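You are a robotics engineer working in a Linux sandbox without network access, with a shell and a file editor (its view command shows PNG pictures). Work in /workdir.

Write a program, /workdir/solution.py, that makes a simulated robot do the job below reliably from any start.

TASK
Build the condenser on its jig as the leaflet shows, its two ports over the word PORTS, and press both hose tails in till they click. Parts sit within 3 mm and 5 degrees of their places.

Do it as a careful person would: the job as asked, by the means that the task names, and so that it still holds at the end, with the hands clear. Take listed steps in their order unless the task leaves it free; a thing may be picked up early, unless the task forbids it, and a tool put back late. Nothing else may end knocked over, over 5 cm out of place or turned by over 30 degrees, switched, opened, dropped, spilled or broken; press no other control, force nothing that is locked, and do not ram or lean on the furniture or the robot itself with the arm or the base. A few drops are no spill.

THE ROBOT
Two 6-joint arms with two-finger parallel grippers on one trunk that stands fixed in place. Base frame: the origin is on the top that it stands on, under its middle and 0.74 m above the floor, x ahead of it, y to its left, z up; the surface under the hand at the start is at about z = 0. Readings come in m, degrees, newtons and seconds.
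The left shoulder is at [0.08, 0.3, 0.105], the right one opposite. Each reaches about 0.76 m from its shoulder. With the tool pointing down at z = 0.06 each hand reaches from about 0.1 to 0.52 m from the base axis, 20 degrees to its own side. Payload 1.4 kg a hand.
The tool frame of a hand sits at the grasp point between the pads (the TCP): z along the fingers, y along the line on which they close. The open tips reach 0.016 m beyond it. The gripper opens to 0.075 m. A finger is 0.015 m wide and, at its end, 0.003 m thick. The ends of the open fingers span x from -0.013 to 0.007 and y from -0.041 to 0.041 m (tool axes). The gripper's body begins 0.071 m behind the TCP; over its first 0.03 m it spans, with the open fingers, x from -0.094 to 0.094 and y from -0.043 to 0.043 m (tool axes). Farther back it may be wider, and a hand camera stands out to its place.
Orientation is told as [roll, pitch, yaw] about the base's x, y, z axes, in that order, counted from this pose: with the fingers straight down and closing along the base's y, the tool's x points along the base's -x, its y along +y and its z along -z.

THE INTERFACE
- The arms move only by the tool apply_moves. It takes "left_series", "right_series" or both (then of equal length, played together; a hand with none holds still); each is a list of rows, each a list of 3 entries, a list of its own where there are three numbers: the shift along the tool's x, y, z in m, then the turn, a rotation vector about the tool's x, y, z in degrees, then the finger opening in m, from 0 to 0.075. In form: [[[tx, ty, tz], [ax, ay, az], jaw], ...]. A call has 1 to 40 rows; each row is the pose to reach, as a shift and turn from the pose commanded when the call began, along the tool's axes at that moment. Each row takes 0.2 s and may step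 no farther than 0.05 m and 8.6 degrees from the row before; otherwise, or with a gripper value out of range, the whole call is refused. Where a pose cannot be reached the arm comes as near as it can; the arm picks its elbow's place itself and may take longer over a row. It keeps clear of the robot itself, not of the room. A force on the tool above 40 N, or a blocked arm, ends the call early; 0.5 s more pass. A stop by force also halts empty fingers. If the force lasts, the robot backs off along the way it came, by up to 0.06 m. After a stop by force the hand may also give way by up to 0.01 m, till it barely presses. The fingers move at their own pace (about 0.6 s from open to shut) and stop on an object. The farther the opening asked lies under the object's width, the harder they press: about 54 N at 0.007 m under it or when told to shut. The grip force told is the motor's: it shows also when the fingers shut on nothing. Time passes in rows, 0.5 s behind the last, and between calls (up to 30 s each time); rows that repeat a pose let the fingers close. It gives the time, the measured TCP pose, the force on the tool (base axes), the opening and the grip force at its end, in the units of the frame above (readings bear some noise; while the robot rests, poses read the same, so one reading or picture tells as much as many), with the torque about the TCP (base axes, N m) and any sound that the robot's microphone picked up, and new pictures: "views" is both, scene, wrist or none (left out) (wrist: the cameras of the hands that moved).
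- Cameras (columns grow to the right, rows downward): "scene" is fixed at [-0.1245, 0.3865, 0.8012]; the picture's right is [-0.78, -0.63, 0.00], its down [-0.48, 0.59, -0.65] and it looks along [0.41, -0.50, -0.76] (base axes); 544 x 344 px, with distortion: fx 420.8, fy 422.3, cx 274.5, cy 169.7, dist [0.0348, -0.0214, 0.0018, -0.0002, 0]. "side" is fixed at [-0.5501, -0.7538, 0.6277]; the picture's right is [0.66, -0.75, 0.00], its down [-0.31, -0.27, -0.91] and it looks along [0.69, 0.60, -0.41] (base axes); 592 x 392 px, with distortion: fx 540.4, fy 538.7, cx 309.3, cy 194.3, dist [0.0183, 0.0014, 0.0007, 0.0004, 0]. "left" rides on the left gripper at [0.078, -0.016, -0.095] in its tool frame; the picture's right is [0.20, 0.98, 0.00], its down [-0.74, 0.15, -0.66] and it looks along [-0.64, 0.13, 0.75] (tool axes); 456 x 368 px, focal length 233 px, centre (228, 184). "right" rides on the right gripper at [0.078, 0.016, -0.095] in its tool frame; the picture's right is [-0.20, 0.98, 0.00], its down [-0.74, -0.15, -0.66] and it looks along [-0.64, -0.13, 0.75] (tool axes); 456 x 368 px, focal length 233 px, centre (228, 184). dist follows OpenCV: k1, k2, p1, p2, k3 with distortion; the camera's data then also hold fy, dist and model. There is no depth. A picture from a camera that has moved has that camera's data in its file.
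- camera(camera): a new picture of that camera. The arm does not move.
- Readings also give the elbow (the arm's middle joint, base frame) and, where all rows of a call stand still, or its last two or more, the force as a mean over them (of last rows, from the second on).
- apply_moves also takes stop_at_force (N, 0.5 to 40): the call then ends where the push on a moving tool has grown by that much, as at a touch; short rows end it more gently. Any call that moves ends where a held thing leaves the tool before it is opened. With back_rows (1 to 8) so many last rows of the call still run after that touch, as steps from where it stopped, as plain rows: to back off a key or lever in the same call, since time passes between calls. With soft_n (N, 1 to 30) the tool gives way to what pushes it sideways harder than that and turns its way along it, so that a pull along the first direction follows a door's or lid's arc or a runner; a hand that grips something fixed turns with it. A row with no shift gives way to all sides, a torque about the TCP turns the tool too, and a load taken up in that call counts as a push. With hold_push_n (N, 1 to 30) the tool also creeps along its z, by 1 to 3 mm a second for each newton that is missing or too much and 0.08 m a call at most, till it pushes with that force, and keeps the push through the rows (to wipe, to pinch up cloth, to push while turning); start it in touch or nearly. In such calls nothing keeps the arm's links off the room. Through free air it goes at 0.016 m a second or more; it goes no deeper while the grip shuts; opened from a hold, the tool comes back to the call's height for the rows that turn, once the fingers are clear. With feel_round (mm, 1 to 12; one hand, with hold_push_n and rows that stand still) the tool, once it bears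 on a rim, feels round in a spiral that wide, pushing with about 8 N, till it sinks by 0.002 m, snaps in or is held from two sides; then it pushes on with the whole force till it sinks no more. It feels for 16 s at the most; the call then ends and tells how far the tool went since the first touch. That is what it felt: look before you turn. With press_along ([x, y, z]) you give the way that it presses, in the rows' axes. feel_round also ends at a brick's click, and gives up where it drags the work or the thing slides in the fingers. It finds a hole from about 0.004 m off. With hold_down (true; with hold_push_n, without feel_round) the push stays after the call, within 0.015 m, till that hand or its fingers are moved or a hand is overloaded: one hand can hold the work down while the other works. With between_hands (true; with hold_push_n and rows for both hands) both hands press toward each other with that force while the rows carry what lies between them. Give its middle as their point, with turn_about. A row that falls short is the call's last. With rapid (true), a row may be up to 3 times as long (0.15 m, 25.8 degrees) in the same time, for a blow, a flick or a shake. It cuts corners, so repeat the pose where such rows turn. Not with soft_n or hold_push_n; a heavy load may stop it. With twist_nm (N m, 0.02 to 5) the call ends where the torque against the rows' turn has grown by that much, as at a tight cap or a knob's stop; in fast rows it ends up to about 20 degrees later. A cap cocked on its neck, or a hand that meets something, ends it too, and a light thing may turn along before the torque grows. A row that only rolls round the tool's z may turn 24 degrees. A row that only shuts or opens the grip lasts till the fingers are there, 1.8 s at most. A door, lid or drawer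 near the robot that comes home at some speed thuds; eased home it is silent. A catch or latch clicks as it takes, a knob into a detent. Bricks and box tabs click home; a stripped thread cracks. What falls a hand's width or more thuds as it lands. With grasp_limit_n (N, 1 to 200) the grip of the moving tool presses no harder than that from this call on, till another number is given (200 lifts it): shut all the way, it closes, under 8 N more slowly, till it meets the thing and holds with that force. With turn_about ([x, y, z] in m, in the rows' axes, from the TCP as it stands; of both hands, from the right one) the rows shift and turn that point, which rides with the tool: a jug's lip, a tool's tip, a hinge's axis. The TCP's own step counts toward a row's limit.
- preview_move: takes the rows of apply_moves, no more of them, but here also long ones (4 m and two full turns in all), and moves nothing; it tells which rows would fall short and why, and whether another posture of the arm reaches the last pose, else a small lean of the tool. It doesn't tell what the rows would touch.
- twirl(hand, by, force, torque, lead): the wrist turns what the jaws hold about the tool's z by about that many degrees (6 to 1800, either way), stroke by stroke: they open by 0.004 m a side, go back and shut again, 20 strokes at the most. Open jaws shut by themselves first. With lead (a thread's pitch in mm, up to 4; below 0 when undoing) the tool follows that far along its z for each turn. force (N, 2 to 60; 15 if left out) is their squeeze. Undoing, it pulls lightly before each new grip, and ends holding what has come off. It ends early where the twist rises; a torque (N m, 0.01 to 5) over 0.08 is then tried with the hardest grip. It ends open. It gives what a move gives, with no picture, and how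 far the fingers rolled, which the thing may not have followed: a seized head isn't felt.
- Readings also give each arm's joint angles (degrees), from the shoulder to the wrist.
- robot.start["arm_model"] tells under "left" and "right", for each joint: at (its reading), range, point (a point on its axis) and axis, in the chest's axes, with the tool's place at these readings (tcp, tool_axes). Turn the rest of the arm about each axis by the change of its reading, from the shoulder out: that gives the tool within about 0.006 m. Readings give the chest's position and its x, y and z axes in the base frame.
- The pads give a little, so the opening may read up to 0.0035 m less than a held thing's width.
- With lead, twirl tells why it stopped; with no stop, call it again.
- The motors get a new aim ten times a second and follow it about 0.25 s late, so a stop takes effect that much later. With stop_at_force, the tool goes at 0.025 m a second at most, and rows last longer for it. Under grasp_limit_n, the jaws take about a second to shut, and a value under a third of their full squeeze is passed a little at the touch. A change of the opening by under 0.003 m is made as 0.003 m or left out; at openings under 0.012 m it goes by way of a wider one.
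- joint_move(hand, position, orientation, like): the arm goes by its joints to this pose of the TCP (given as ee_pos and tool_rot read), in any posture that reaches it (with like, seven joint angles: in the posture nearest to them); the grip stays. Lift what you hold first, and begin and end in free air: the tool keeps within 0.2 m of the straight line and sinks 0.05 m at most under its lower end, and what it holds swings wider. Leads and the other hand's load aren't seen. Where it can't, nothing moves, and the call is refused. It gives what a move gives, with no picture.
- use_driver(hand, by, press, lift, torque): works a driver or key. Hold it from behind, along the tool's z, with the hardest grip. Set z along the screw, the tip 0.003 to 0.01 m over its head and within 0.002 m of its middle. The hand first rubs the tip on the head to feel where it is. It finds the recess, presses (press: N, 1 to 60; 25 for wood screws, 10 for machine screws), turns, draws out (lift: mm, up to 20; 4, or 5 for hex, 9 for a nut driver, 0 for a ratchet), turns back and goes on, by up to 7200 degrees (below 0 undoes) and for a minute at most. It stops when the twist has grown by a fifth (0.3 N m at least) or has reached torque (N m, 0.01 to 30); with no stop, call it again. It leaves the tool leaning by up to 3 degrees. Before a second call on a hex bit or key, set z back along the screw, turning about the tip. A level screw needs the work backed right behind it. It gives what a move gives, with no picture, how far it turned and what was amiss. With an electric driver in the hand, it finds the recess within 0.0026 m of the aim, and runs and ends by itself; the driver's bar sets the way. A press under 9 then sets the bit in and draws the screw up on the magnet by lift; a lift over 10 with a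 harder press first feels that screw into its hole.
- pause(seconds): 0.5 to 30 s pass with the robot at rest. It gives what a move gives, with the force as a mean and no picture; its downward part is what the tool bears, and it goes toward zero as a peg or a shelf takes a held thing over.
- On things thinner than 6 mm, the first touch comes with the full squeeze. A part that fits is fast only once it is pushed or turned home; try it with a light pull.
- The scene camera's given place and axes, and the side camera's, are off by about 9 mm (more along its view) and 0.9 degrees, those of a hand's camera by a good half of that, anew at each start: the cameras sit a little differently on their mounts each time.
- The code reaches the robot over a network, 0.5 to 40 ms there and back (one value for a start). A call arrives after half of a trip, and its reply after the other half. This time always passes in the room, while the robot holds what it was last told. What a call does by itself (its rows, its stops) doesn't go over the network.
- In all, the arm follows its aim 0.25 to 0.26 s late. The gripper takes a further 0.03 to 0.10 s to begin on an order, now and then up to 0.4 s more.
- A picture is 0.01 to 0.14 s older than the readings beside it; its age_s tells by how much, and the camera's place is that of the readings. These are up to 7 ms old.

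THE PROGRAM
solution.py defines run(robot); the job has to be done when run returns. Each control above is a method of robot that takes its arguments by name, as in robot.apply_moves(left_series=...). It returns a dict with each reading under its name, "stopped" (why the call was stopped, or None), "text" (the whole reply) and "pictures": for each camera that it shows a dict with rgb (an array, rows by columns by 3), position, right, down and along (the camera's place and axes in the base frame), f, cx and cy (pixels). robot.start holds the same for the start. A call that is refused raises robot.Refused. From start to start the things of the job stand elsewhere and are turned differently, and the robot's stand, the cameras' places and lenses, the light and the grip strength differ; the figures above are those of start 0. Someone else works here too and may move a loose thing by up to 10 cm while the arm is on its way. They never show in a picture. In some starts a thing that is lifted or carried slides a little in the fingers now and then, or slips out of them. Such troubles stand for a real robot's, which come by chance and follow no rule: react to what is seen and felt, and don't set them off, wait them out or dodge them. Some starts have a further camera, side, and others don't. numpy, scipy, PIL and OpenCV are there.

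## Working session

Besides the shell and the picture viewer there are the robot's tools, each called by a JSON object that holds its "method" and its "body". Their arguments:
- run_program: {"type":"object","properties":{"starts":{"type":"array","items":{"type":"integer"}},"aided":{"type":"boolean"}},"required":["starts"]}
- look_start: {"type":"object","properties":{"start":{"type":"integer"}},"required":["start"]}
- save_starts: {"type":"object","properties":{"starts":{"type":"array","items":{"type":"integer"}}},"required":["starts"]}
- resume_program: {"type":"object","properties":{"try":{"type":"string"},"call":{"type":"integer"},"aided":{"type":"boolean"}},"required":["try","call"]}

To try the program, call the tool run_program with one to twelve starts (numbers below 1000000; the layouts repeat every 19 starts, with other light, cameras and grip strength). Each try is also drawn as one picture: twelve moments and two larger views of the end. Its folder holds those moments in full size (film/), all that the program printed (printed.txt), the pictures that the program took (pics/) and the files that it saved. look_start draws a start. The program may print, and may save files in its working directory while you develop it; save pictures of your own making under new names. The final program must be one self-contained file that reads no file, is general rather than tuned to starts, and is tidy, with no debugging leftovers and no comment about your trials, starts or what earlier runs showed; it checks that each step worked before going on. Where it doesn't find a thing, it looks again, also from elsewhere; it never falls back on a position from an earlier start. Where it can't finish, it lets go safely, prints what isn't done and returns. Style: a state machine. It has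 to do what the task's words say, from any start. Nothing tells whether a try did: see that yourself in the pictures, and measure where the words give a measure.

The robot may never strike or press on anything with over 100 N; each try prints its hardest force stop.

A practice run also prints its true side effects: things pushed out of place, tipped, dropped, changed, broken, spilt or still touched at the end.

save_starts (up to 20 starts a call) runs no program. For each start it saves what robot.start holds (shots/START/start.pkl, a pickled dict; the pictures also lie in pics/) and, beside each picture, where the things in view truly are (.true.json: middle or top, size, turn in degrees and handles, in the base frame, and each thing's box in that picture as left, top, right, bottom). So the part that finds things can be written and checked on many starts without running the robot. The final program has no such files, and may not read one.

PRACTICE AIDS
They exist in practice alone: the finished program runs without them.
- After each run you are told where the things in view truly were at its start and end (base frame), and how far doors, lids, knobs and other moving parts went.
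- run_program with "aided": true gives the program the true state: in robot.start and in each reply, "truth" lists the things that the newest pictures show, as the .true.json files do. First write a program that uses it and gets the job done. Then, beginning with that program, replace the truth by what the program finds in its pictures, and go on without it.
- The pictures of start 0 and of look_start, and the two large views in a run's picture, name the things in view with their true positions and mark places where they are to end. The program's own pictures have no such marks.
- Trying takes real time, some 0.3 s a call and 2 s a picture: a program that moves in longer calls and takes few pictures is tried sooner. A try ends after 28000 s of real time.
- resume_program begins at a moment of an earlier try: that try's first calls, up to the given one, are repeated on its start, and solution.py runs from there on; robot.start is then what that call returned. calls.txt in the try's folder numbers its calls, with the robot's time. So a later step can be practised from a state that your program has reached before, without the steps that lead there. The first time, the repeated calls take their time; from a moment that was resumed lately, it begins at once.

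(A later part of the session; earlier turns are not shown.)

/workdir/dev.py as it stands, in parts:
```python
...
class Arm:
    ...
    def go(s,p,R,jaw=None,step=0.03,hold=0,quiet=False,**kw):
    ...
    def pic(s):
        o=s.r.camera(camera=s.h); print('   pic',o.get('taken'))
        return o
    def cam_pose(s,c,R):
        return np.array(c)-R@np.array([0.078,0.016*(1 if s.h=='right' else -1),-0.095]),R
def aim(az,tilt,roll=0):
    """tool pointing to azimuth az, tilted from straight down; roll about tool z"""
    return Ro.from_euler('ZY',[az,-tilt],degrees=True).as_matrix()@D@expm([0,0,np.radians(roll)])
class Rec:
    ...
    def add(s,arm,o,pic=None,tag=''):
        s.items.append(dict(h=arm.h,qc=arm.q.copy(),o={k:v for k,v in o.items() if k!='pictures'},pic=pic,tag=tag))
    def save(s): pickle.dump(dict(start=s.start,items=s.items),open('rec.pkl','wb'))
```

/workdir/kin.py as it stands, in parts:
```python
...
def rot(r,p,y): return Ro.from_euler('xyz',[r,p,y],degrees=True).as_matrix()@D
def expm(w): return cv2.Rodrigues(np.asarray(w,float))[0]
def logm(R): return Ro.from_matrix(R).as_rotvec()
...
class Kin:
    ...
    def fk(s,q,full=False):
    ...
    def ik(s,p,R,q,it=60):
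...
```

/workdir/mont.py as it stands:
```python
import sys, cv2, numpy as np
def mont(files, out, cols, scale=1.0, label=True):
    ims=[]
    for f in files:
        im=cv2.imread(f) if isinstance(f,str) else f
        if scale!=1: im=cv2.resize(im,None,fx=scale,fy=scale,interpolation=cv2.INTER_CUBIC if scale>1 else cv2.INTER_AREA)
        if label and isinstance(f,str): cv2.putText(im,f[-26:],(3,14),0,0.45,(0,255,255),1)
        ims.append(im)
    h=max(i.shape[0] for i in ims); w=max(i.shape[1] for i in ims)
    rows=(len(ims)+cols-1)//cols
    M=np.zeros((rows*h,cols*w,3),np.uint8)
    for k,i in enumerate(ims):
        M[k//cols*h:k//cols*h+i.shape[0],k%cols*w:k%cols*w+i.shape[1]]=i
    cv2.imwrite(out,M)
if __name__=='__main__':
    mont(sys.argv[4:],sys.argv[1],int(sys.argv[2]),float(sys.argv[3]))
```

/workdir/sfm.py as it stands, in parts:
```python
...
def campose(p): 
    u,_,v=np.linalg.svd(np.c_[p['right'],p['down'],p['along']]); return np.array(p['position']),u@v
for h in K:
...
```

```bash
cd /workdir; cat > ba.py <<'EOF'
import pickle,cv2,sys,time
from kin import *
import scipy.sparse as sp
from scipy.sparse.csgraph import connected_components
d=pickle.load(open(sys.argv[1],'rb'))
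it=[i for i in d['items'] if i['tag']=='cal']
fe,pairs=pickle.load(open(sys.argv[1]+'.m','rb'))
F=232.6
def campose(p): 
    u,_,v=np.linalg.svd(np.c_[p['right'],p['down'],p['along']]); return np.array(p['position']),u@v
C0=np.array([campose(i['pic'])[0] for i in it]);R0=np.array([campose(i['pic'])[1] for i in it])
off=np.r_[0,np.cumsum([len(f[0]) for f in fe])]
uv=np.concatenate([f[0] for f in fe]); img=np.repeat(np.arange(len(it)),np.diff(off))
e=np.concatenate([np.c_[off[a]+m[:,0],off[b]+m[:,1]] for a,b,m in pairs])
n,lab=connected_components(sp.coo_matrix((np.ones(len(e)),(e[:,0],e[:,1])),shape=(len(uv),)*2),directed=False)
cnt=np.bincount(lab); ni=np.bincount(np.unique(lab*1000+img)//1000)
good=(cnt>=4)&(ni>=0.85*cnt)
sel=good[lab]; uv=uv[sel];img=img[sel];_,pid=np.unique(lab[sel],return_inverse=True)
print('pts',pid.max()+1,'obs',len(uv))
intr=np.array([F,227.5,183.5,0.]*2); cam=np.array([i['h']=='right' for i in it]).astype(int)
def tri(C,R):
    r=np.einsum('nij,nj->ni',R[img],np.c_[(uv-[227.5,183.5])/F,np.ones(len(uv))]); r/=np.linalg.norm(r,axis=1)[:,None]
    M=np.eye(3)-r[:,:,None]*r[:,None]
    A=np.zeros((pid.max()+1,3,3));b=np.zeros((pid.max()+1,3)); np.add.at(A,pid,M);np.add.at(b,pid,np.einsum('nij,nj->ni',M,C[img]))
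    return np.linalg.solve(A+1e-9*np.eye(3),b[...,None])[...,0]
C,R=C0.copy(),R0.copy();X=tri(C,R)
N=len(it);P=len(X)
for k,s in enumerate([20,10,5,3,2,1.5,1,1,.7,.7,.5,.5,.5,.5,.5,.5,.5,.5,.5,.5]):
    if k in(3,6,9): X=tri(C,R)
    I=intr.reshape(2,4)[cam[img]]
    Y=np.einsum('nji,nj->ni',R[img],X[pid]-C[img]); ok=Y[:,2]>0.03; z=np.where(ok,Y[:,2],1)
    xn=Y[:,:2]/z[:,None]; r2=(xn**2).sum(1,keepdims=True)
    r=I[:,:1]*xn*(1+I[:,3:]*r2)+I[:,1:3]-uv; rr=np.linalg.norm(r,axis=1)
    w=np.sqrt(ok/(1+(rr/s)**2))/s
    Jp=np.zeros((len(uv),2,3));Jp[:,0,0]=Jp[:,1,1]=F/z;Jp[:,:,2]=-F*xn/z[:,None]
    JX=np.einsum('nij,nkj->nik',Jp,R[img]); V=X[pid]-C[img]
    Jc=np.concatenate([-JX,np.cross(JX,V[:,None]),(xn*(1+I[:,3:]*r2))[...,None],np.tile(np.eye(2),(len(uv),1,1)),(F*xn*r2)[...,None]],2)
    if k<10: Jc[:,:,6:]=0
    rows=np.arange(2*len(uv)).reshape(-1,2,1)
    cols=np.c_[img[:,None]*6+np.arange(6),6*N+cam[img][:,None]*4+np.arange(4)]
    A=sp.csr_matrix(((Jc*w[:,None,None]).ravel(),(np.broadcast_to(rows,Jc.shape).ravel(),np.broadcast_to(cols[:,None],Jc.shape).ravel())),shape=(2*len(uv),6*N+8))
    B=sp.csr_matrix(((JX*w[:,None,None]).ravel(),(np.broadcast_to(rows,JX.shape).ravel(),np.broadcast_to((pid[:,None]*3+np.arange(3))[:,None],JX.shape).ravel())),shape=(2*len(uv),3*P))
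    Hx=np.zeros((P,3,3));np.add.at(Hx,pid,np.einsum('nij,nik->njk',JX,JX)*(w**2)[:,None,None]);Hx+=np.eye(3)*10
    Hi=sp.block_diag(list(np.linalg.inv(Hx)),format='csr'); rv=(r*w[:,None]).ravel()
    W=A.T@B; S=(A.T@A-W@Hi@W.T).toarray(); g=A.T@rv-W@(Hi@(B.T@rv))
    pw=np.r_[np.tile([1/0.01**2]*3+[1/0.06**2]*3,N),[0.01,0.01,0.01,1]*2]
    cur=np.r_[np.c_[C-C0,[logm(a@b.T) for a,b in zip(R,R0)]].ravel(),np.zeros(8)]
    dx=-np.linalg.solve(S+np.diag(pw),g+pw*cur)
    X-= (Hi@(B.T@rv+W.T@dx)).reshape(-1,3)
    intr+=dx[6*N:]
    dd=dx[:6*N].reshape(-1,6);C+=dd[:,:3];R=np.array([expm(a)@b for a,b in zip(dd[:,3:],R)])
print(k,np.median(rr),(rr<1).mean(),intr)
cov=np.linalg.inv(S+np.diag(pw))
for i in range(0,N,3):
    print(it[i]['h'],((img==i)&(rr<1)).sum(),np.round((C[i]-C0[i])*1000,1),np.round(np.degrees(logm(R[i]@R0[i].T)),2),np.round(np.degrees(logm(R0[i].T@R[i])),2),np.round(np.degrees(it[i]['qc'])))
pickle.dump(dict(C=C,R=R,C0=C0,R0=R0,X=X,S=S,n=np.bincount(img,rr<1,N)),open(sys.argv[1]+'.ba','wb'))
EOF
time python3 ba.py runs/005_start1/rec.pkl
```

```text
pts 702 obs 6860
19 0.3315454926069138 0.756268221574344 [232.5163 227.7346 183.4943  -0.001  232.695  227.4019 183.3971  -0.    ]
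right 74 [-8.1  5.6  2.6] [ 0.6  -0.03  1.99] [ 1.05  1.78 -0.24] [ 55.  -7. 102.  74. 122.  94.]
right 80 [ 3.5 -1.1  7.8] [ 0.78 -2.16  1.74] [-2.38 -0.2  -1.62] [ 35. -47. 108.  78. 105. -54.]
right 35 [-4.9 -1.6 -1.4] [-2.53 -1.62  1.81] [-1.65  1.85 -2.47] [-31.  -8.  92.  84.  61.  13.]
right 90 [1.6 1.5 1.6] [ 0.08 -0.53  1.81] [-1.39  1.03 -0.74] [ 46.   8.  66.  79. 124. -22.]
right 28 [-0.7 -4.2 -2. ] [-1.41 -2.15  2.33] [-1.32  1.35 -2.91] [-15.  -4.  99.  81.  70. -25.]
right 81 [-1.1  2.8 -0.1] [ 0.09 -0.5   1.81] [-1.11  1.33 -0.75] [ 52.  24.  66.  64. 116. -10.]
right 76 [3.8 5.  5.6] [-0.23 -1.92  1.82] [-1.21  0.85 -2.21] [ 34.  -7.  86.  55.  88. -62.]
right 55 [5.5 0.1 7.7] [-1.2  -2.54  1.48] [ 0.13  0.88 -3.05] [  -0.  -11.  101.   55.   61. -101.]
right 63 [-1.6 -0.8 -1.1] [-0.69 -2.38  1.93] [-1.13  2.25 -1.88] [ 14. -18. 112.  58.  70.  19.]
right 74 [ 4.2  0.4 13.2] [-2.26 -3.03  1.99] [ 0.15  1.26 -4.08] [ -16.  -46.  115.   79.   57. -106.]
right 100 [1.9 1.7 2.6] [-0.24 -2.02  1.65] [-1.25  2.1  -0.95] [ 34. -34.  98.  67.  90.  12.]
right 84 [-1.9  1.1  3.1] [-0.41 -1.43  1.75] [-0.44  2.25 -0.1 ] [ 29. -41. 109.  65. 108.  44.]
left 91 [ 3.9  2.6 -0.9] [ 1.51  1.53 -2.23] [ 1.74 -2.55  0.33] [ 34. -19.  98.  70.  85. -37.]
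left 59 [4.  3.7 5.3] [ 3.21  2.69 -1.21] [ 2.54 -3.    1.87] [ 80.  -7. 105.  81. 135.  15.]
left 71 [-3.1 -3.3  4.6] [ 0.27  2.18 -2.69] [ 2.5  -1.67  1.75] [ 15. -18.  92.  83.  91.  17.]
left 86 [ 1.6  4.  -1.6] [ 1.69  2.16 -2.68] [ 2.36 -2.92  0.83] [ 35.  10.  77.  60.  94. -20.]
left 81 [ 0.  -0.8  1.6] [ 1.39  1.84 -2.37] [ 2.24 -2.2   1.02] [ 33. -36. 100.  82.  95.  -7.]
left 101 [ 6.3  4.9 -2.8] [ 3.14  2.09 -2.14] [ 2.63 -3.02  1.65] [ 58.  20.  60.  63. 118.  -9.]
left 85 [ 1.   1.9 -5.9] [ 2.96  1.45 -2.26] [ 2.13 -1.64  2.96] [ 62.  -6. 100.  47. 122.  41.]
left 105 [ 1.1 -4.8 -1.3] [ 1.21  0.78 -2.21] [ 1.15 -0.27  2.35] [22. -5. 81. 63. 80. 66.]
left 64 [-1.7 -6.5 -1.7] [ 0.64  1.05 -2.42] [ 1.78 -0.74  1.91] [-0. -1. 76. 67. 74. 40.]
left 83 [-3.5 -5.9  3.1] [-0.19  0.89 -2.49] [ 1.94 -1.5   1.  ] [ -9. -31. 113.  74.  68.   8.]
left 2 [ 3.6 -5.7 -5.5] [-0.18  1.57 -1.61] [ 0.34 -2.23 -0.08] [ 23. -22. 112.  80.  88. -55.]
left 64 [ 6.3  2.9 -2.7] [ 1.26  1.13 -1.84] [ 0.72 -2.37 -0.39] [ 19.   6.  66.  77.  67. -75.]
real	0m2.879s
user	0m2.789s
sys	0m0.224s
```

```bash
cd /workdir; cat > fitm.py <<'EOF'
import pickle,cv2,sys,time
from kin import *
from scipy.optimize import least_squares
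d=pickle.load(open(sys.argv[1],'rb'))
it=[i for i in d['items'] if i['tag']=='cal']
b=pickle.load(open(sys.argv[1]+'.ba','rb'))
N=len(it); S=b['S'][:6*N,:6*N]; cov=np.linalg.inv(S+1e-3*np.eye(6*N))
for h in ('right','left'):
    K=Kin(d['start'],h)
    idx=[k for k in range(N) if it[k]['h']==h and b['n'][k]>30]
    q0=np.array([np.radians(np.array(it[k]['o'][h+'_joint angles'])[J]) for k in idx])
    Tm=[(K.fk(q)[1].T@(b['C0'][k]-K.fk(q)[0]),K.fk(q)[1].T@b['R0'][k]) for q,k in zip(q0,idx)]
    tm=np.mean([t[0] for t in Tm],0); Rm=Ro.from_matrix([t[1] for t in Tm]).mean().as_matrix()
    Q=np.array([K.ik(b['C0'][k]-b['R0'][k]@Rm.T@tm,b['R0'][k]@Rm.T,q)[0] for q,k in zip(q0,idx)])
    dirn=np.array([np.sign(it[k]['qc']-it[k-1]['qc']) for k in idx])
    def grav(q):
        p,R,P,A=K.fk(q,True)
        m=[(0.5*(P[1]+P[2]),1.1,1),(0.5*(P[2]+P[3]),0.7,2),(P[4],0.45,3),(P[5],0.4,4),(p-R[:,2]*0.09+R[:,0]*0.005,0.65,5)]
        return np.array([sum(np.dot(np.cross(c-P[j],[0,0,-9.81*w]),A[j]) for c,w,l in m if l>=j) for j in range(6)])
    G=np.array([grav(q) for q in Q])
    Ls=[np.linalg.cholesky(np.linalg.inv(np.linalg.inv(S[6*k:6*k+6,6*k:6*k+6])*4+np.diag([0.0003**2]*3+[0.0005**2]*3))).T for k in idx]
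    def run(terms):
        def unpack(x):
            dq=np.zeros_like(Q)
            for n,t in enumerate(terms):
                dq+=x[13+6*n:19+6*n]*dict(o=1,g=G,d=dirn,s=np.tanh(G/0.05),l=Q-Q.mean(0),sn=np.sin(Q),cs=np.cos(Q))[t]
            return dq
        def res(x,raw=False):
            dq=unpack(x); out=[]
            Rb=expm(x[3:6])
            for n,k in enumerate(idx):
                p,R=K.fk(Q[n]+dq[n]); c=p+R@(tm+x[6:9]); Rc=R@expm(x[9:12])@Rm
                c=(Rb@(c-K.pt[0]))*(1+x[12])+K.pt[0]+x[:3]; Rc=Rb@Rc
                e=np.r_[c-b['C'][k],cv2.Rodrigues(Rc@b['R'][k].T)[0].ravel()]
                out.append(e if raw else Ls[n]@e)
            return np.array(out) if raw else np.r_[np.ravel(out),x/0.05]
        r=least_squares(res,np.zeros(13+6*len(terms)),loss='soft_l1',f_scale=2)
        e=res(r.x,True)
        print(h,terms,'cost %.0f'%r.cost,'rms mm',np.round(e[:,:3].std(0)*1000,2),'deg',np.round(np.degrees(e[:,3:].std(0)),2))
        print('    base',np.round(r.x[:3]*1000,1),np.round(np.degrees(r.x[3:6]),2),'cam',np.round(r.x[6:9]*1000,1),np.round(np.degrees(r.x[9:12]),2),'sc',round(r.x[12],4))
        for n,t in enumerate(terms): print('    ',t,np.round(np.degrees(r.x[13+6*n:19+6*n]),2))
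        return r,e
    for t in (['o'],['o','g'],['o','g','d'],['o','g','d','s'],['o','g','d','s','l']): r,e=run(t)
EOF
time python3 fitm.py runs/005_start1/rec.pkl
```

```text
right ['o'] cost 228 rms mm [1.08 1.42 0.97] deg [0.23 0.2  0.15]
    base [-8.8 -0.  12.9] [-0.42  1.06  0.15] cam [ 4.4 -1.7  1.5] [ 0.19  0.01 -1.02] sc -0.0092
     o [ 0.15  0.35  0.07 -2.9  -0.11 -1.03]
right ['o', 'g'] cost 178 rms mm [0.65 1.08 0.9 ] deg [0.16 0.12 0.14]
    base [-8.1  0.1 10.2] [-0.24  0.76  0.18] cam [ 3.8 -1.8  2.6] [ 0.23  0.19 -1.  ] sc -0.0053
     o [ 0.18 -0.14 -0.96 -2.49 -0.1  -1.01]
     g [0.   0.07 0.19 0.09 0.52 0.12]
right ['o', 'g', 'd'] cost 115 rms mm [0.76 0.99 0.95] deg [0.16 0.13 0.13]
    base [-8.6 -0.4  8. ] [-0.23  0.76  0.22] cam [ 3.4 -1.9  0.9] [ 0.22  0.16 -0.98] sc -0.0022
     o [ 0.21  0.04 -1.09 -2.41 -0.07 -0.99]
     g [ 0.    0.06  0.17  0.08  0.43 -0.14]
     d [-0.13 -0.02 -0.03 -0.02 -0.03 -0.04]
right ['o', 'g', 'd', 's'] cost 76 rms mm [0.77 0.87 0.94] deg [0.13 0.1  0.13]
    base [-8.9 -0.4  8.6] [-0.29  0.84  0.2 ] cam [ 3.3 -2.   1. ] [ 0.14  0.11 -0.98] sc -0.0004
     o [ 0.2  -0.4  -0.07 -1.08 -0.05 -1.  ]
     g [0.   0.04 0.04 0.13 0.45 0.06]
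     d [-0.12 -0.   -0.02 -0.03 -0.02 -0.04]
     s [ 0.    0.35 -0.07 -1.52 -0.01 -0.01]
right ['o', 'g', 'd', 's', 'l'] cost 72 rms mm [0.66 0.79 0.91] deg [0.11 0.11 0.11]
    base [-8.7 -0.3  6.7] [-0.29  0.8   0.19] cam [ 2.4 -2.2  1.4] [ 0.14  0.04 -0.98] sc 0.0046
     o [ 0.19 -0.89  0.13 -0.95 -0.06 -1.  ]
     g [ 0.    0.06  0.03 -0.07  0.05  0.22]
     d [-0.12  0.   -0.01 -0.03 -0.02 -0.03]
     s [ 0.    0.35  0.13 -1.38 -0.01 -0.02]
     l [ 0.03 -0.34 -0.4  -0.39 -0.27 -0.03]
left ['o'] cost 196 rms mm [1.32 0.87 0.95] deg [0.11 0.16 0.17]
    base [ 4.1 -6.4  7.9] [0.22 0.56 0.44] cam [ 7.6 -0.4 -0.8] [0.54 0.14 1.56] sc -0.0084
     o [-0.43  0.68 -0.05  0.96 -1.05 -1.56]
left ['o', 'g'] cost 144 rms mm [1.11 0.75 0.87] deg [0.09 0.11 0.15]
    base [ 4.7 -6.7  7.1] [0.01 0.3  0.4 ] cam [ 6.5 -0.6 -0. ] [0.54 0.32 1.53] sc -0.0047
     o [-0.41  0.04  0.2   0.7  -0.98 -1.54]
     g [-0.    0.06  0.07  0.18  0.54  0.26]
left ['o', 'g', 'd'] cost 74 rms mm [1.05 0.83 0.73] deg [0.08 0.09 0.15]
    base [ 3.  -5.4  8.3] [-0.03  0.16  0.38] cam [ 6.7 -0.3  0.6] [0.54 0.31 1.51] sc -0.0028
     o [-0.38  0.56  0.4   0.3  -0.98 -1.51]
     g [-0.    0.04  0.03  0.27  0.69  0.16]
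     d [-0.15 -0.02 -0.01 -0.   -0.04 -0.01]
left ['o', 'g', 'd', 's'] cost 73 rms mm [1.05 0.82 0.72] deg [0.08 0.1  0.14]
    base [ 3.2 -5.4  8.1] [-0.02  0.15  0.38] cam [ 6.7 -0.4  0.5] [0.54 0.31 1.5 ] sc -0.0029
     o [-0.38  0.24  0.18  0.31 -0.99 -1.51]
     g [0.   0.05 0.04 0.23 0.79 0.14]
     d [-0.14 -0.02 -0.01 -0.   -0.04 -0.01]
     s [-0.    0.31  0.18  0.05 -0.02  0.  ]
left ['o', 'g', 'd', 's', 'l'] cost 64 rms mm [0.92 0.64 0.79] deg [0.08 0.1  0.12]
    base [ 3.5 -5.6  7.4] [-0.02  0.14  0.38] cam [ 6.1 -0.4  0.8] [0.54 0.2  1.5 ] sc -0.002
     o [-0.38  0.12  0.45  0.62 -0.99 -1.51]
     g [ 0.    0.08 -0.06  0.11  0.13  0.35]
     d [-0.15 -0.03 -0.01 -0.01 -0.04 -0.  ]
     s [ 0.    0.11  0.45  0.05 -0.02 -0.01]
     l [ 0.02 -0.28 -0.1  -0.3  -0.39 -0.02]
real	0m40.602s
user	0m43.487s
sys	0m0.143s
```

```bash
cd /workdir; cat >> dev.py <<'EOF'
def look_pose(A,target,cam,row=100):
    """tool pose that puts the camera at cam with target on the given picture row"""
    d=np.array(target,float)-cam; az=np.degrees(np.arctan2(d[1],d[0])); el=np.degrees(np.arctan2(np.hypot(d[0],d[1]),-d[2]))
    return A.cam_pose(cam,aim(az,el-41+np.degrees(np.arctan((184-row)/232.6))))
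EOF
cat > solution.py <<'EOF'
import sys; sys.path.insert(0,'/workdir')
from dev import *
def run(robot):
    L=Arm(robot,'left');R=Arm(robot,'right'); rec=Rec(robot)
    R.go([0.38,-0.3,0.24],rot(0,-30,0))
    L.go([0.38,0.3,0.24],rot(0,-30,0))
    L.go([0.33,0.3,0.3],aim(0,55))
    L.go([0.33,0.06,0.3],aim(-75,55))
    for jaw in (0.075,0.02):
      for az,tilt,roll in ((0,80,0),(0,80,90),(0,80,-90),(75,80,0)):
        R.go([0.40,-0.1,0.27] if az==0 else [0.34,-0.08,0.25],aim(az,tilt,roll),jaw=jaw,hold=3); o=L.pic(); rec.add(R,R.o,o['pictures']['left'],'view'); rec.add(L,L.o,None,'view')
    R.go([0.40,-0.1,0.27],aim(0,80,0),jaw=0.075)
    L.go([0.33,0.3,0.3],aim(0,55))
    jig=np.array([0.355,-0.08,0.03])
    for jaw in (0.06,0.04,0.02,0.0,0.075):
        o=R.go([0.3,-0.3,0.17],aim(0,10),jaw=jaw,hold=5); rec.add(R,o,robot.camera(camera='right')['pictures']['right'],'jaw')
    for az,dist,h in ((0,0.06,0.2),(30,0.06,0.2),(60,0.06,0.2),(60,0.14,0.18),(20,0.14,0.17),(-10,0.14,0.17),(10,0.18,0.1),(10,0.02,0.18)):
        c=jig+[-dist*np.cos(np.radians(az)),-dist*np.sin(np.radians(az)),h]
        o=R.go(*look_pose(R,jig,c,90),hold=3)
        if o: rec.add(R,o,robot.camera(camera='right')['pictures']['right'],'cal')
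    rec.save()
EOF
```

```text
(no output)
```

{"method": "run_program", "body": {"starts": [1]}}

```text
start 1: the program ran to its end; ended at 69 s after 40 calls; force stops 0; side effects: none; picture: runs/006_start1/film.png
truly, at the start (base frame, m): vapour tube middle [0.294, 0.161, 0.076], turned -98.0 degrees; vapour tube middle [0.288, 0.114, 0.076], turned -98.0 degrees; vapour tube middle [0.281, 0.066, 0.076], turned -98.0 degrees; vapour tube middle [0.274, 0.019, 0.076], turned -98.0 degrees; drilled collar middle [0.476, 0.252, 0.016], turned -44.0 degrees; drilled collar middle [0.472, 0.142, 0.016], turned -154.0 degrees; water jacket middle [0.446, -0.202, 0.053], turned -90.0 degrees; copper cone middle [0.342, -0.245, 0.033], turned -156.0 degrees; brass hose tail middle [0.245, -0.168, 0.01], turned 29.0 degrees; brass hose tail middle [0.17, -0.34, 0.01], turned -21.0 degrees; peg board middle [0.284, 0.09, 0.021], turned -98.0 degrees; leaflet middle [0.642, -0.052, 0.133], turned -86.0 degrees
truly, at the end (base frame, m): vapour tube middle [0.294, 0.161, 0.076], turned -98.0 degrees; vapour tube middle [0.288, 0.114, 0.076], turned -98.0 degrees; vapour tube middle [0.281, 0.066, 0.076], turned -98.0 degrees; vapour tube middle [0.274, 0.019, 0.076], turned -98.0 degrees; drilled collar middle [0.476, 0.252, 0.016], turned -44.0 degrees; drilled collar middle [0.472, 0.142, 0.016], turned -154.0 degrees; water jacket middle [0.446, -0.202, 0.053], turned -90.0 degrees; copper cone middle [0.342, -0.245, 0.033], turned -156.0 degrees; brass hose tail middle [0.245, -0.168, 0.01], turned 29.0 degrees; brass hose tail middle [0.17, -0.34, 0.01], turned -21.0 degrees; peg board middle [0.284, 0.09, 0.021], turned -98.0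 degrees; leaflet middle [0.642, -0.052, 0.133], turned -86.0 degrees
  33. -17.] 0.075 None
   pic 
right t 27.6 err [-1.1 -1.7 -2.1] dq [-0.13 -0.68  1.3  -1.16 -0.36 -0.48] F [-0.3, -0.4, -1.2] [ 47. -17. 120.   0. 136.  10.] 0.0204 None
   pic 
right t 31.3 err [ 0.9  1.5 -0.9] dq [ 0.11  0.49 -0.64  0.7   0.09 -0.43] F [-0.2, 0.7, 0.2] [ 42. -23. 134.  -7. 131.  98.] 0.0204 None
   pic 
right t 37.7 err [ 0.6 -1.1  3.4] dq [-0.24 -0.35 -0.35  0.24 -0.3   0.28] F [0.4, 0.3, 0.0] [ 54.  -9. 122.  -7. 143. -76.] 0.0204 None
   pic 
right t 41.9 err [0.4 0.1 3.7] dq [ 0.11 -0.21 -0.53  0.34  0.31 -0.23] F [0.4, 0.1, -0.1] [ 16. -21. 125.   4.  33. -16.] 0.0204 None
   pic 
right t 44.8 err [-0.2 -0.5 -1.7] dq [-0.15 -0.36  0.89 -0.95 -0.49 -0.45] F [-1.2, -1.6, -1.6] [ 47. -16. 120.   0. 136.  10.] 0.0746 None
left t 47.8 err [ 1.7 -0.9  0.8] dq [ 0.04  0.22 -0.14 -0.28 -0.39 -0.55] F [0.3, -0.6, 1.9] [  0. -30. 100.  55.  90.  -1.] 0.075 None
right t 51.5 err [-1.1  0.3 -2.3] dq [ 0.13 -0.42  0.9  -0.58  0.12  0.13] F [-1.1, -0.7, -1.2] [  0.  -6. 100.  76.  90.   0.] 0.0596 None
right t 53.5 err [-0.6  0.5 -1.6] dq [ 0.24 -0.46  0.78 -0.62  0.24  0.24] F [-1.2, 0.5, -0.9] [  0.  -6. 100.  76.  90.   0.] 0.0396 None
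right t 55.4 err [-0.6  0.2 -1.9] dq [ 0.11 -0.29  0.7  -0.51  0.12  0.11] F [-0.4, 0.2, -1.3] [  0.  -6. 100.  76.  90.   0.] 0.0196 None
right t 57.4 err [-0.5  0.1 -1.8] dq [ 0.09 -0.27  0.66 -0.49  0.12  0.09] F [-1.4, 0.1, -0.9] [ 0. -6. 99. 76. 90.  0.] 0.0 None
right t 59.5 err [-0.5  0.2 -1.8] dq [ 0.11 -0.27  0.66 -0.49  0.12  0.11] F [-0.5, -1.1, -0.1] [ 0. -6. 99. 76. 90.  0.] 0.0745 None
UNREACH right [ 0.3691 -0.096   0.132 ] 8 8 [29.5469 34.1987 58.8315 88.9699 88.8666 29.5328]
UNREACH right [ 0.3752 -0.0868  0.132 ] 7 8 [30.9366 31.3968 61.8462 87.5685 90.2867  4.6871]
UNREACH right [ 0.3759 -0.0758  0.132 ] 8 9 [ 35.4793  33.0239  59.4626  88.2894  90.9222 -17.8554]
right t 62.5 err [-3.5 -4.3 -1.8] dq [-0.11 -0.58  0.98  0.21  0.53  0.47] F [-0.3, -0.6, 0.0] [ 31.   8.  91.  65.  81. -27.] 0.0745 None
right t 64.8 err [ 0.8 -0.9 -0.8] dq [-0.35  0.3  -0.19  0.17 -0.41 -0.58] F [1.8, -0.4, 0.2] [36.  4. 97. 59. 95. 15.] 0.0745 None
right t 67.0 err [-0.3 -1.7  0. ] dq [-0.27 -0.71  0.84 -0.66 -0.28 -0.59] F [-0.6, -1.7, 0.1] [ 41.   7.  94.  66. 106.  49.] 0.0745 None
right t 69.1 err [ 0.3  1.4 -0.1] dq [-0.35  0.55 -0.68  0.56 -0.81  0.51] F [0.6, 0.7, 0.9] [ 48. -15. 126.  34. 113.  31.] 0.0745 None
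UNREACH right [ 0.3925 -0.0896  0.1002] 7 8 [29.886  41.95   53.8531 89.6835 88.0186 19.7968]
```

```bash
cd /workdir; cat > t2.py <<'EOF'
import pickle,cv2
from mont import mont
from kin import *
d=pickle.load(open('runs/006_start1/rec.pkl','rb'))
it=d['items']
V=[i for i in it if i['tag']=='view']
KL=Kin(d['start'],'left');KR=Kin(d['start'],'right')
ims=[]
for a,b in zip(V[::2],V[1::2]):
    p=a['pic']; c=np.array(p['position']);Rc=np.c_[p['right'],p['down'],p['along']]
    ql=np.radians(np.array(b['o']['left_joint angles'])[J]); p0,R0=KL.fk(ql); p1,R1=KL.fk(ql+np.radians([-0.8,0.6,0.5,0.5,-1,0]))
    c=p1+R1@(R0.T@(c-p0)+[0.0067,0,0]); Rc=R1@expm(np.radians([0.54,0.31,0]))@R0.T@Rc
    qr=np.radians(np.array(a['o']['right_joint angles'])[J]); pt,Rt=KR.fk(qr+np.radians([0.4,0.3,-0.1,-2,-0.1,0]))
    im=cv2.resize(p['rgb'][...,::-1],None,fx=2.5,fy=2.5,interpolation=cv2.INTER_CUBIC)
    im=(255*(im/255.)**0.55).astype(np.uint8)
    def pr(x):
        y=Rc.T@(pt+Rt@np.array(x)-c); return tuple(np.round((y[:2]/y[2]*232.6+[228,184])*2.5).astype(int).tolist())
    v=Rt.T@Rc[:,2]; ax=np.argmax(abs(Rt.T@(pt-c)))
    if ax==1: f=lambda u,z:[u,0,z]
    elif ax==0: f=lambda u,z:[0,u,z]
    else: f=lambda u,z:[u,z+0.1,-0.071]
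    for u in np.arange(-0.1,0.101,0.02):
        for z in np.arange(-0.2,0.021,0.02):
            cv2.circle(im,pr(f(u,z)),2,(0,0,255) if abs(u)<1e-6 or abs(z)<1e-6 else (0,255,255),-1)
    ims.append(cv2.rotate(im,cv2.ROTATE_180)[300:,100:1000])
mont([ims[k] for k in (0,1,3,4,5,7)],'v/a.png',2,1)
mont([i['pic']['rgb'][...,::-1].copy() for i in it if i['tag'] in('jaw','cal')],'v/b.png',3,1.2)
EOF
python3 t2.py
```

```text
(no output)
```

View /workdir/v/a.png

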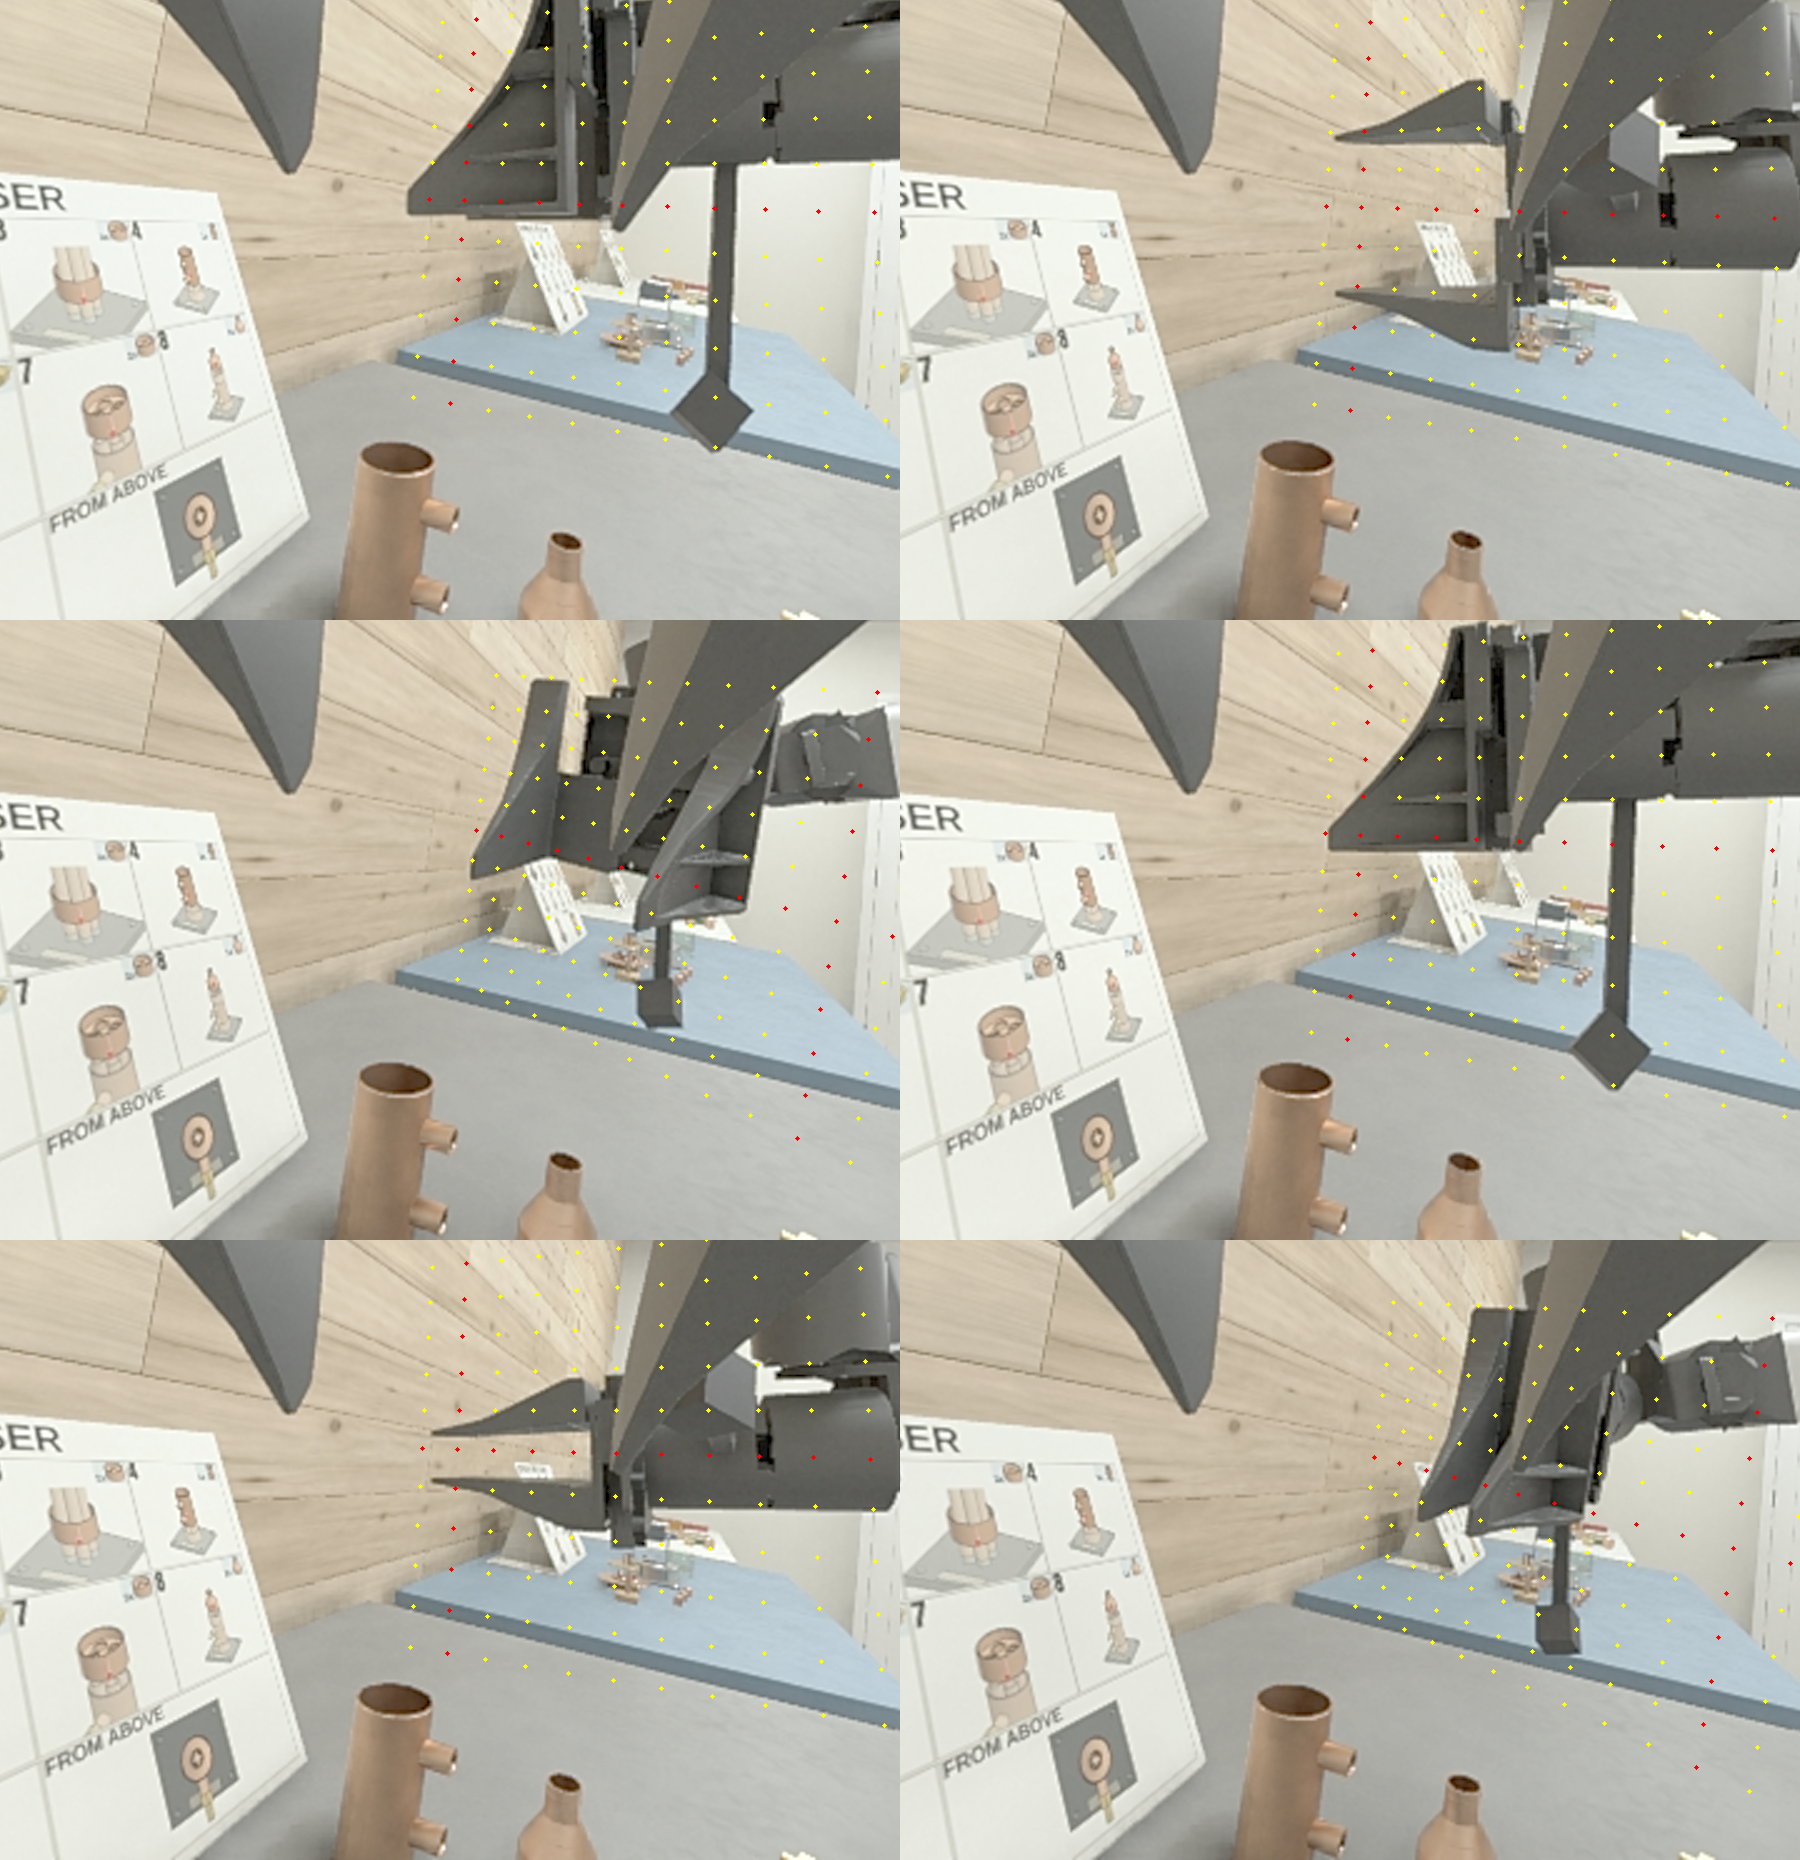

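View /workdir/v/b.png

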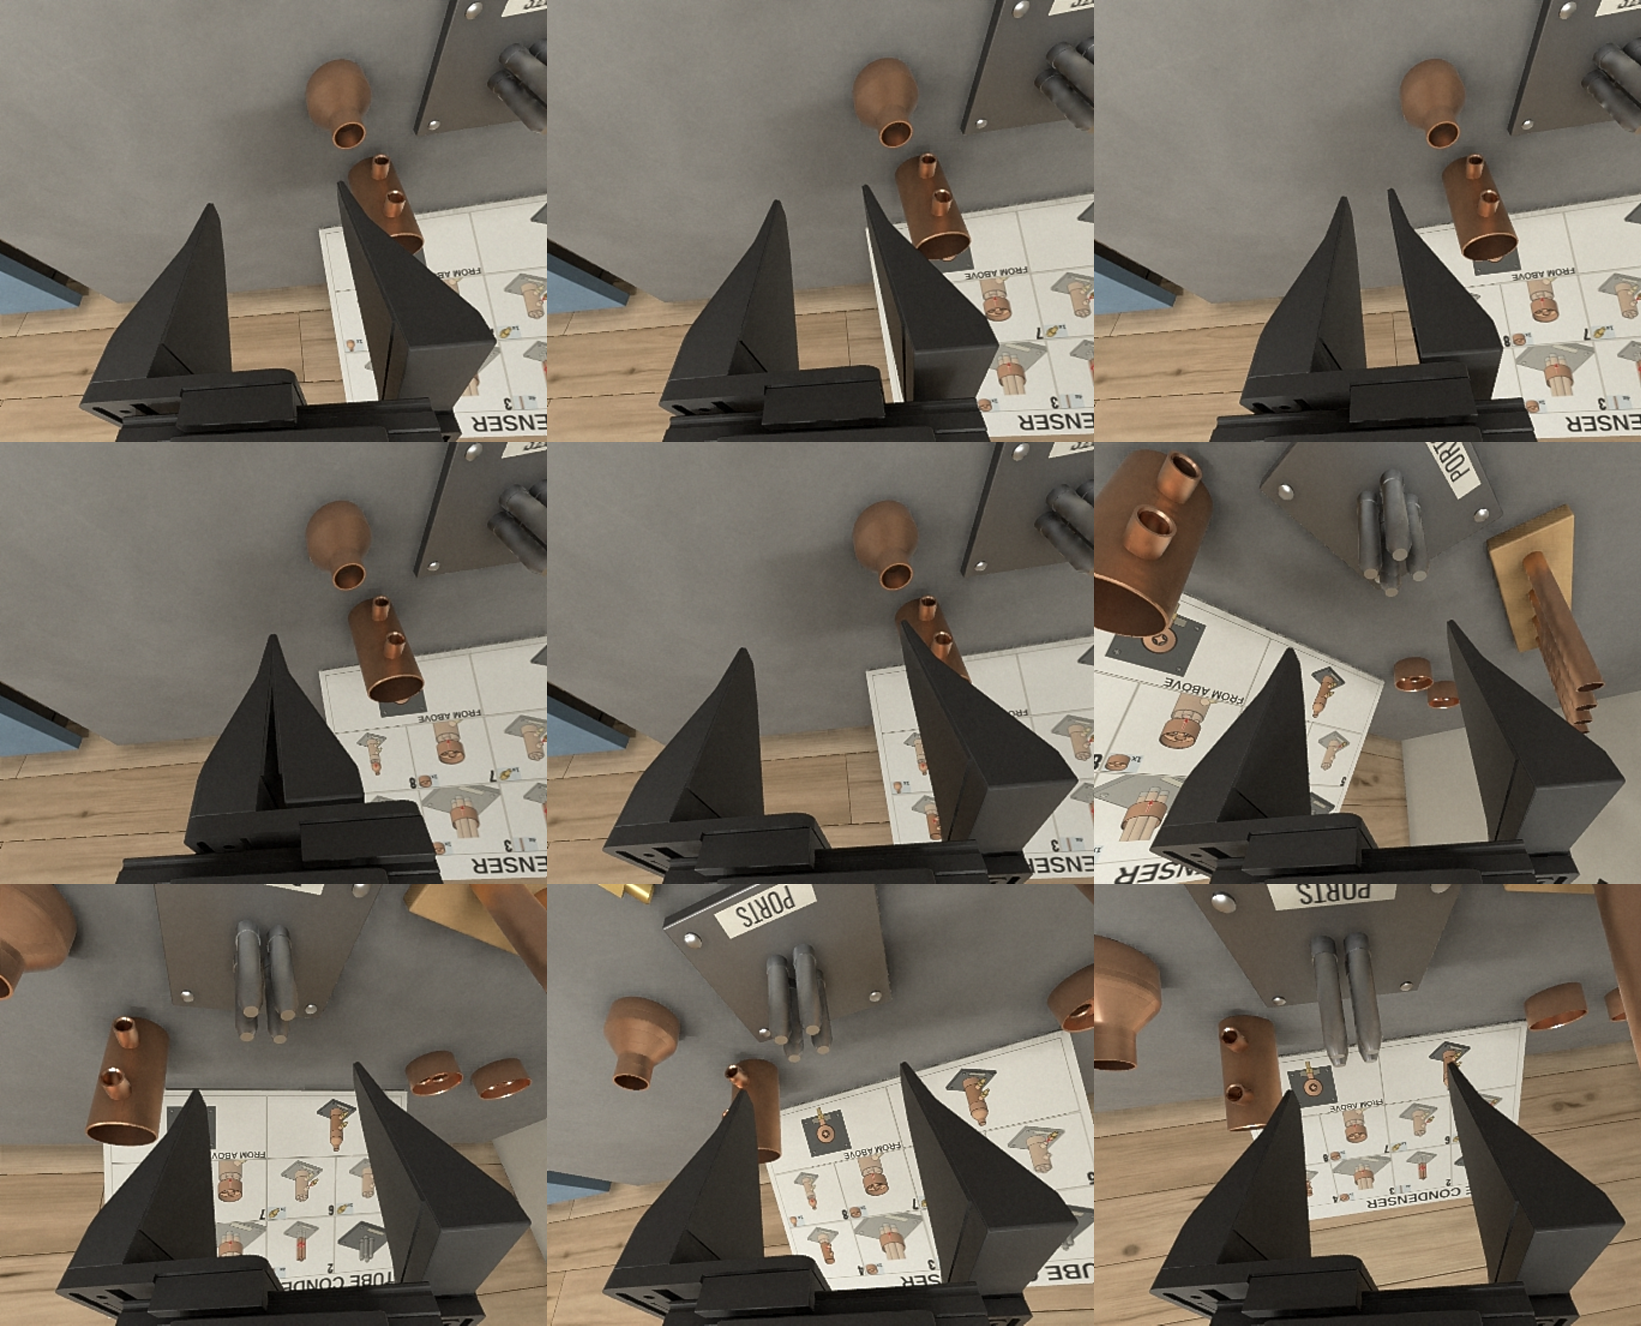

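```bash
cd /workdir
python3 - <<'EOF'
import cv2,numpy as np
from mont import mont
a=cv2.imread('runs/004_start0/pics/037_right.png')[70:250,150:330]
b=cv2.imread('runs/004_start0/pics/048_left.png')[0:180,120:300]
c=cv2.imread('runs/004_start0/pics/031_right.png')[10:130,160:280]
d=cv2.imread('runs/004_start0/pics/024_right.png')[0:180,190:370]
o=[]
for im in (a,b,c,d):
    im=cv2.resize(im,(450,450),interpolation=cv2.INTER_NEAREST); o.append(im)
for im in o[:4]:
    f=im.astype(float)+5; k=(f[...,2]-f[...,0])/f.sum(2); o.append(cv2.cvtColor(np.clip(k*600,0,255).astype(np.uint8),cv2.COLOR_GRAY2BGR))
mont(o,'v/a.png',4,1)
EOF
```

```text
(no output)
```

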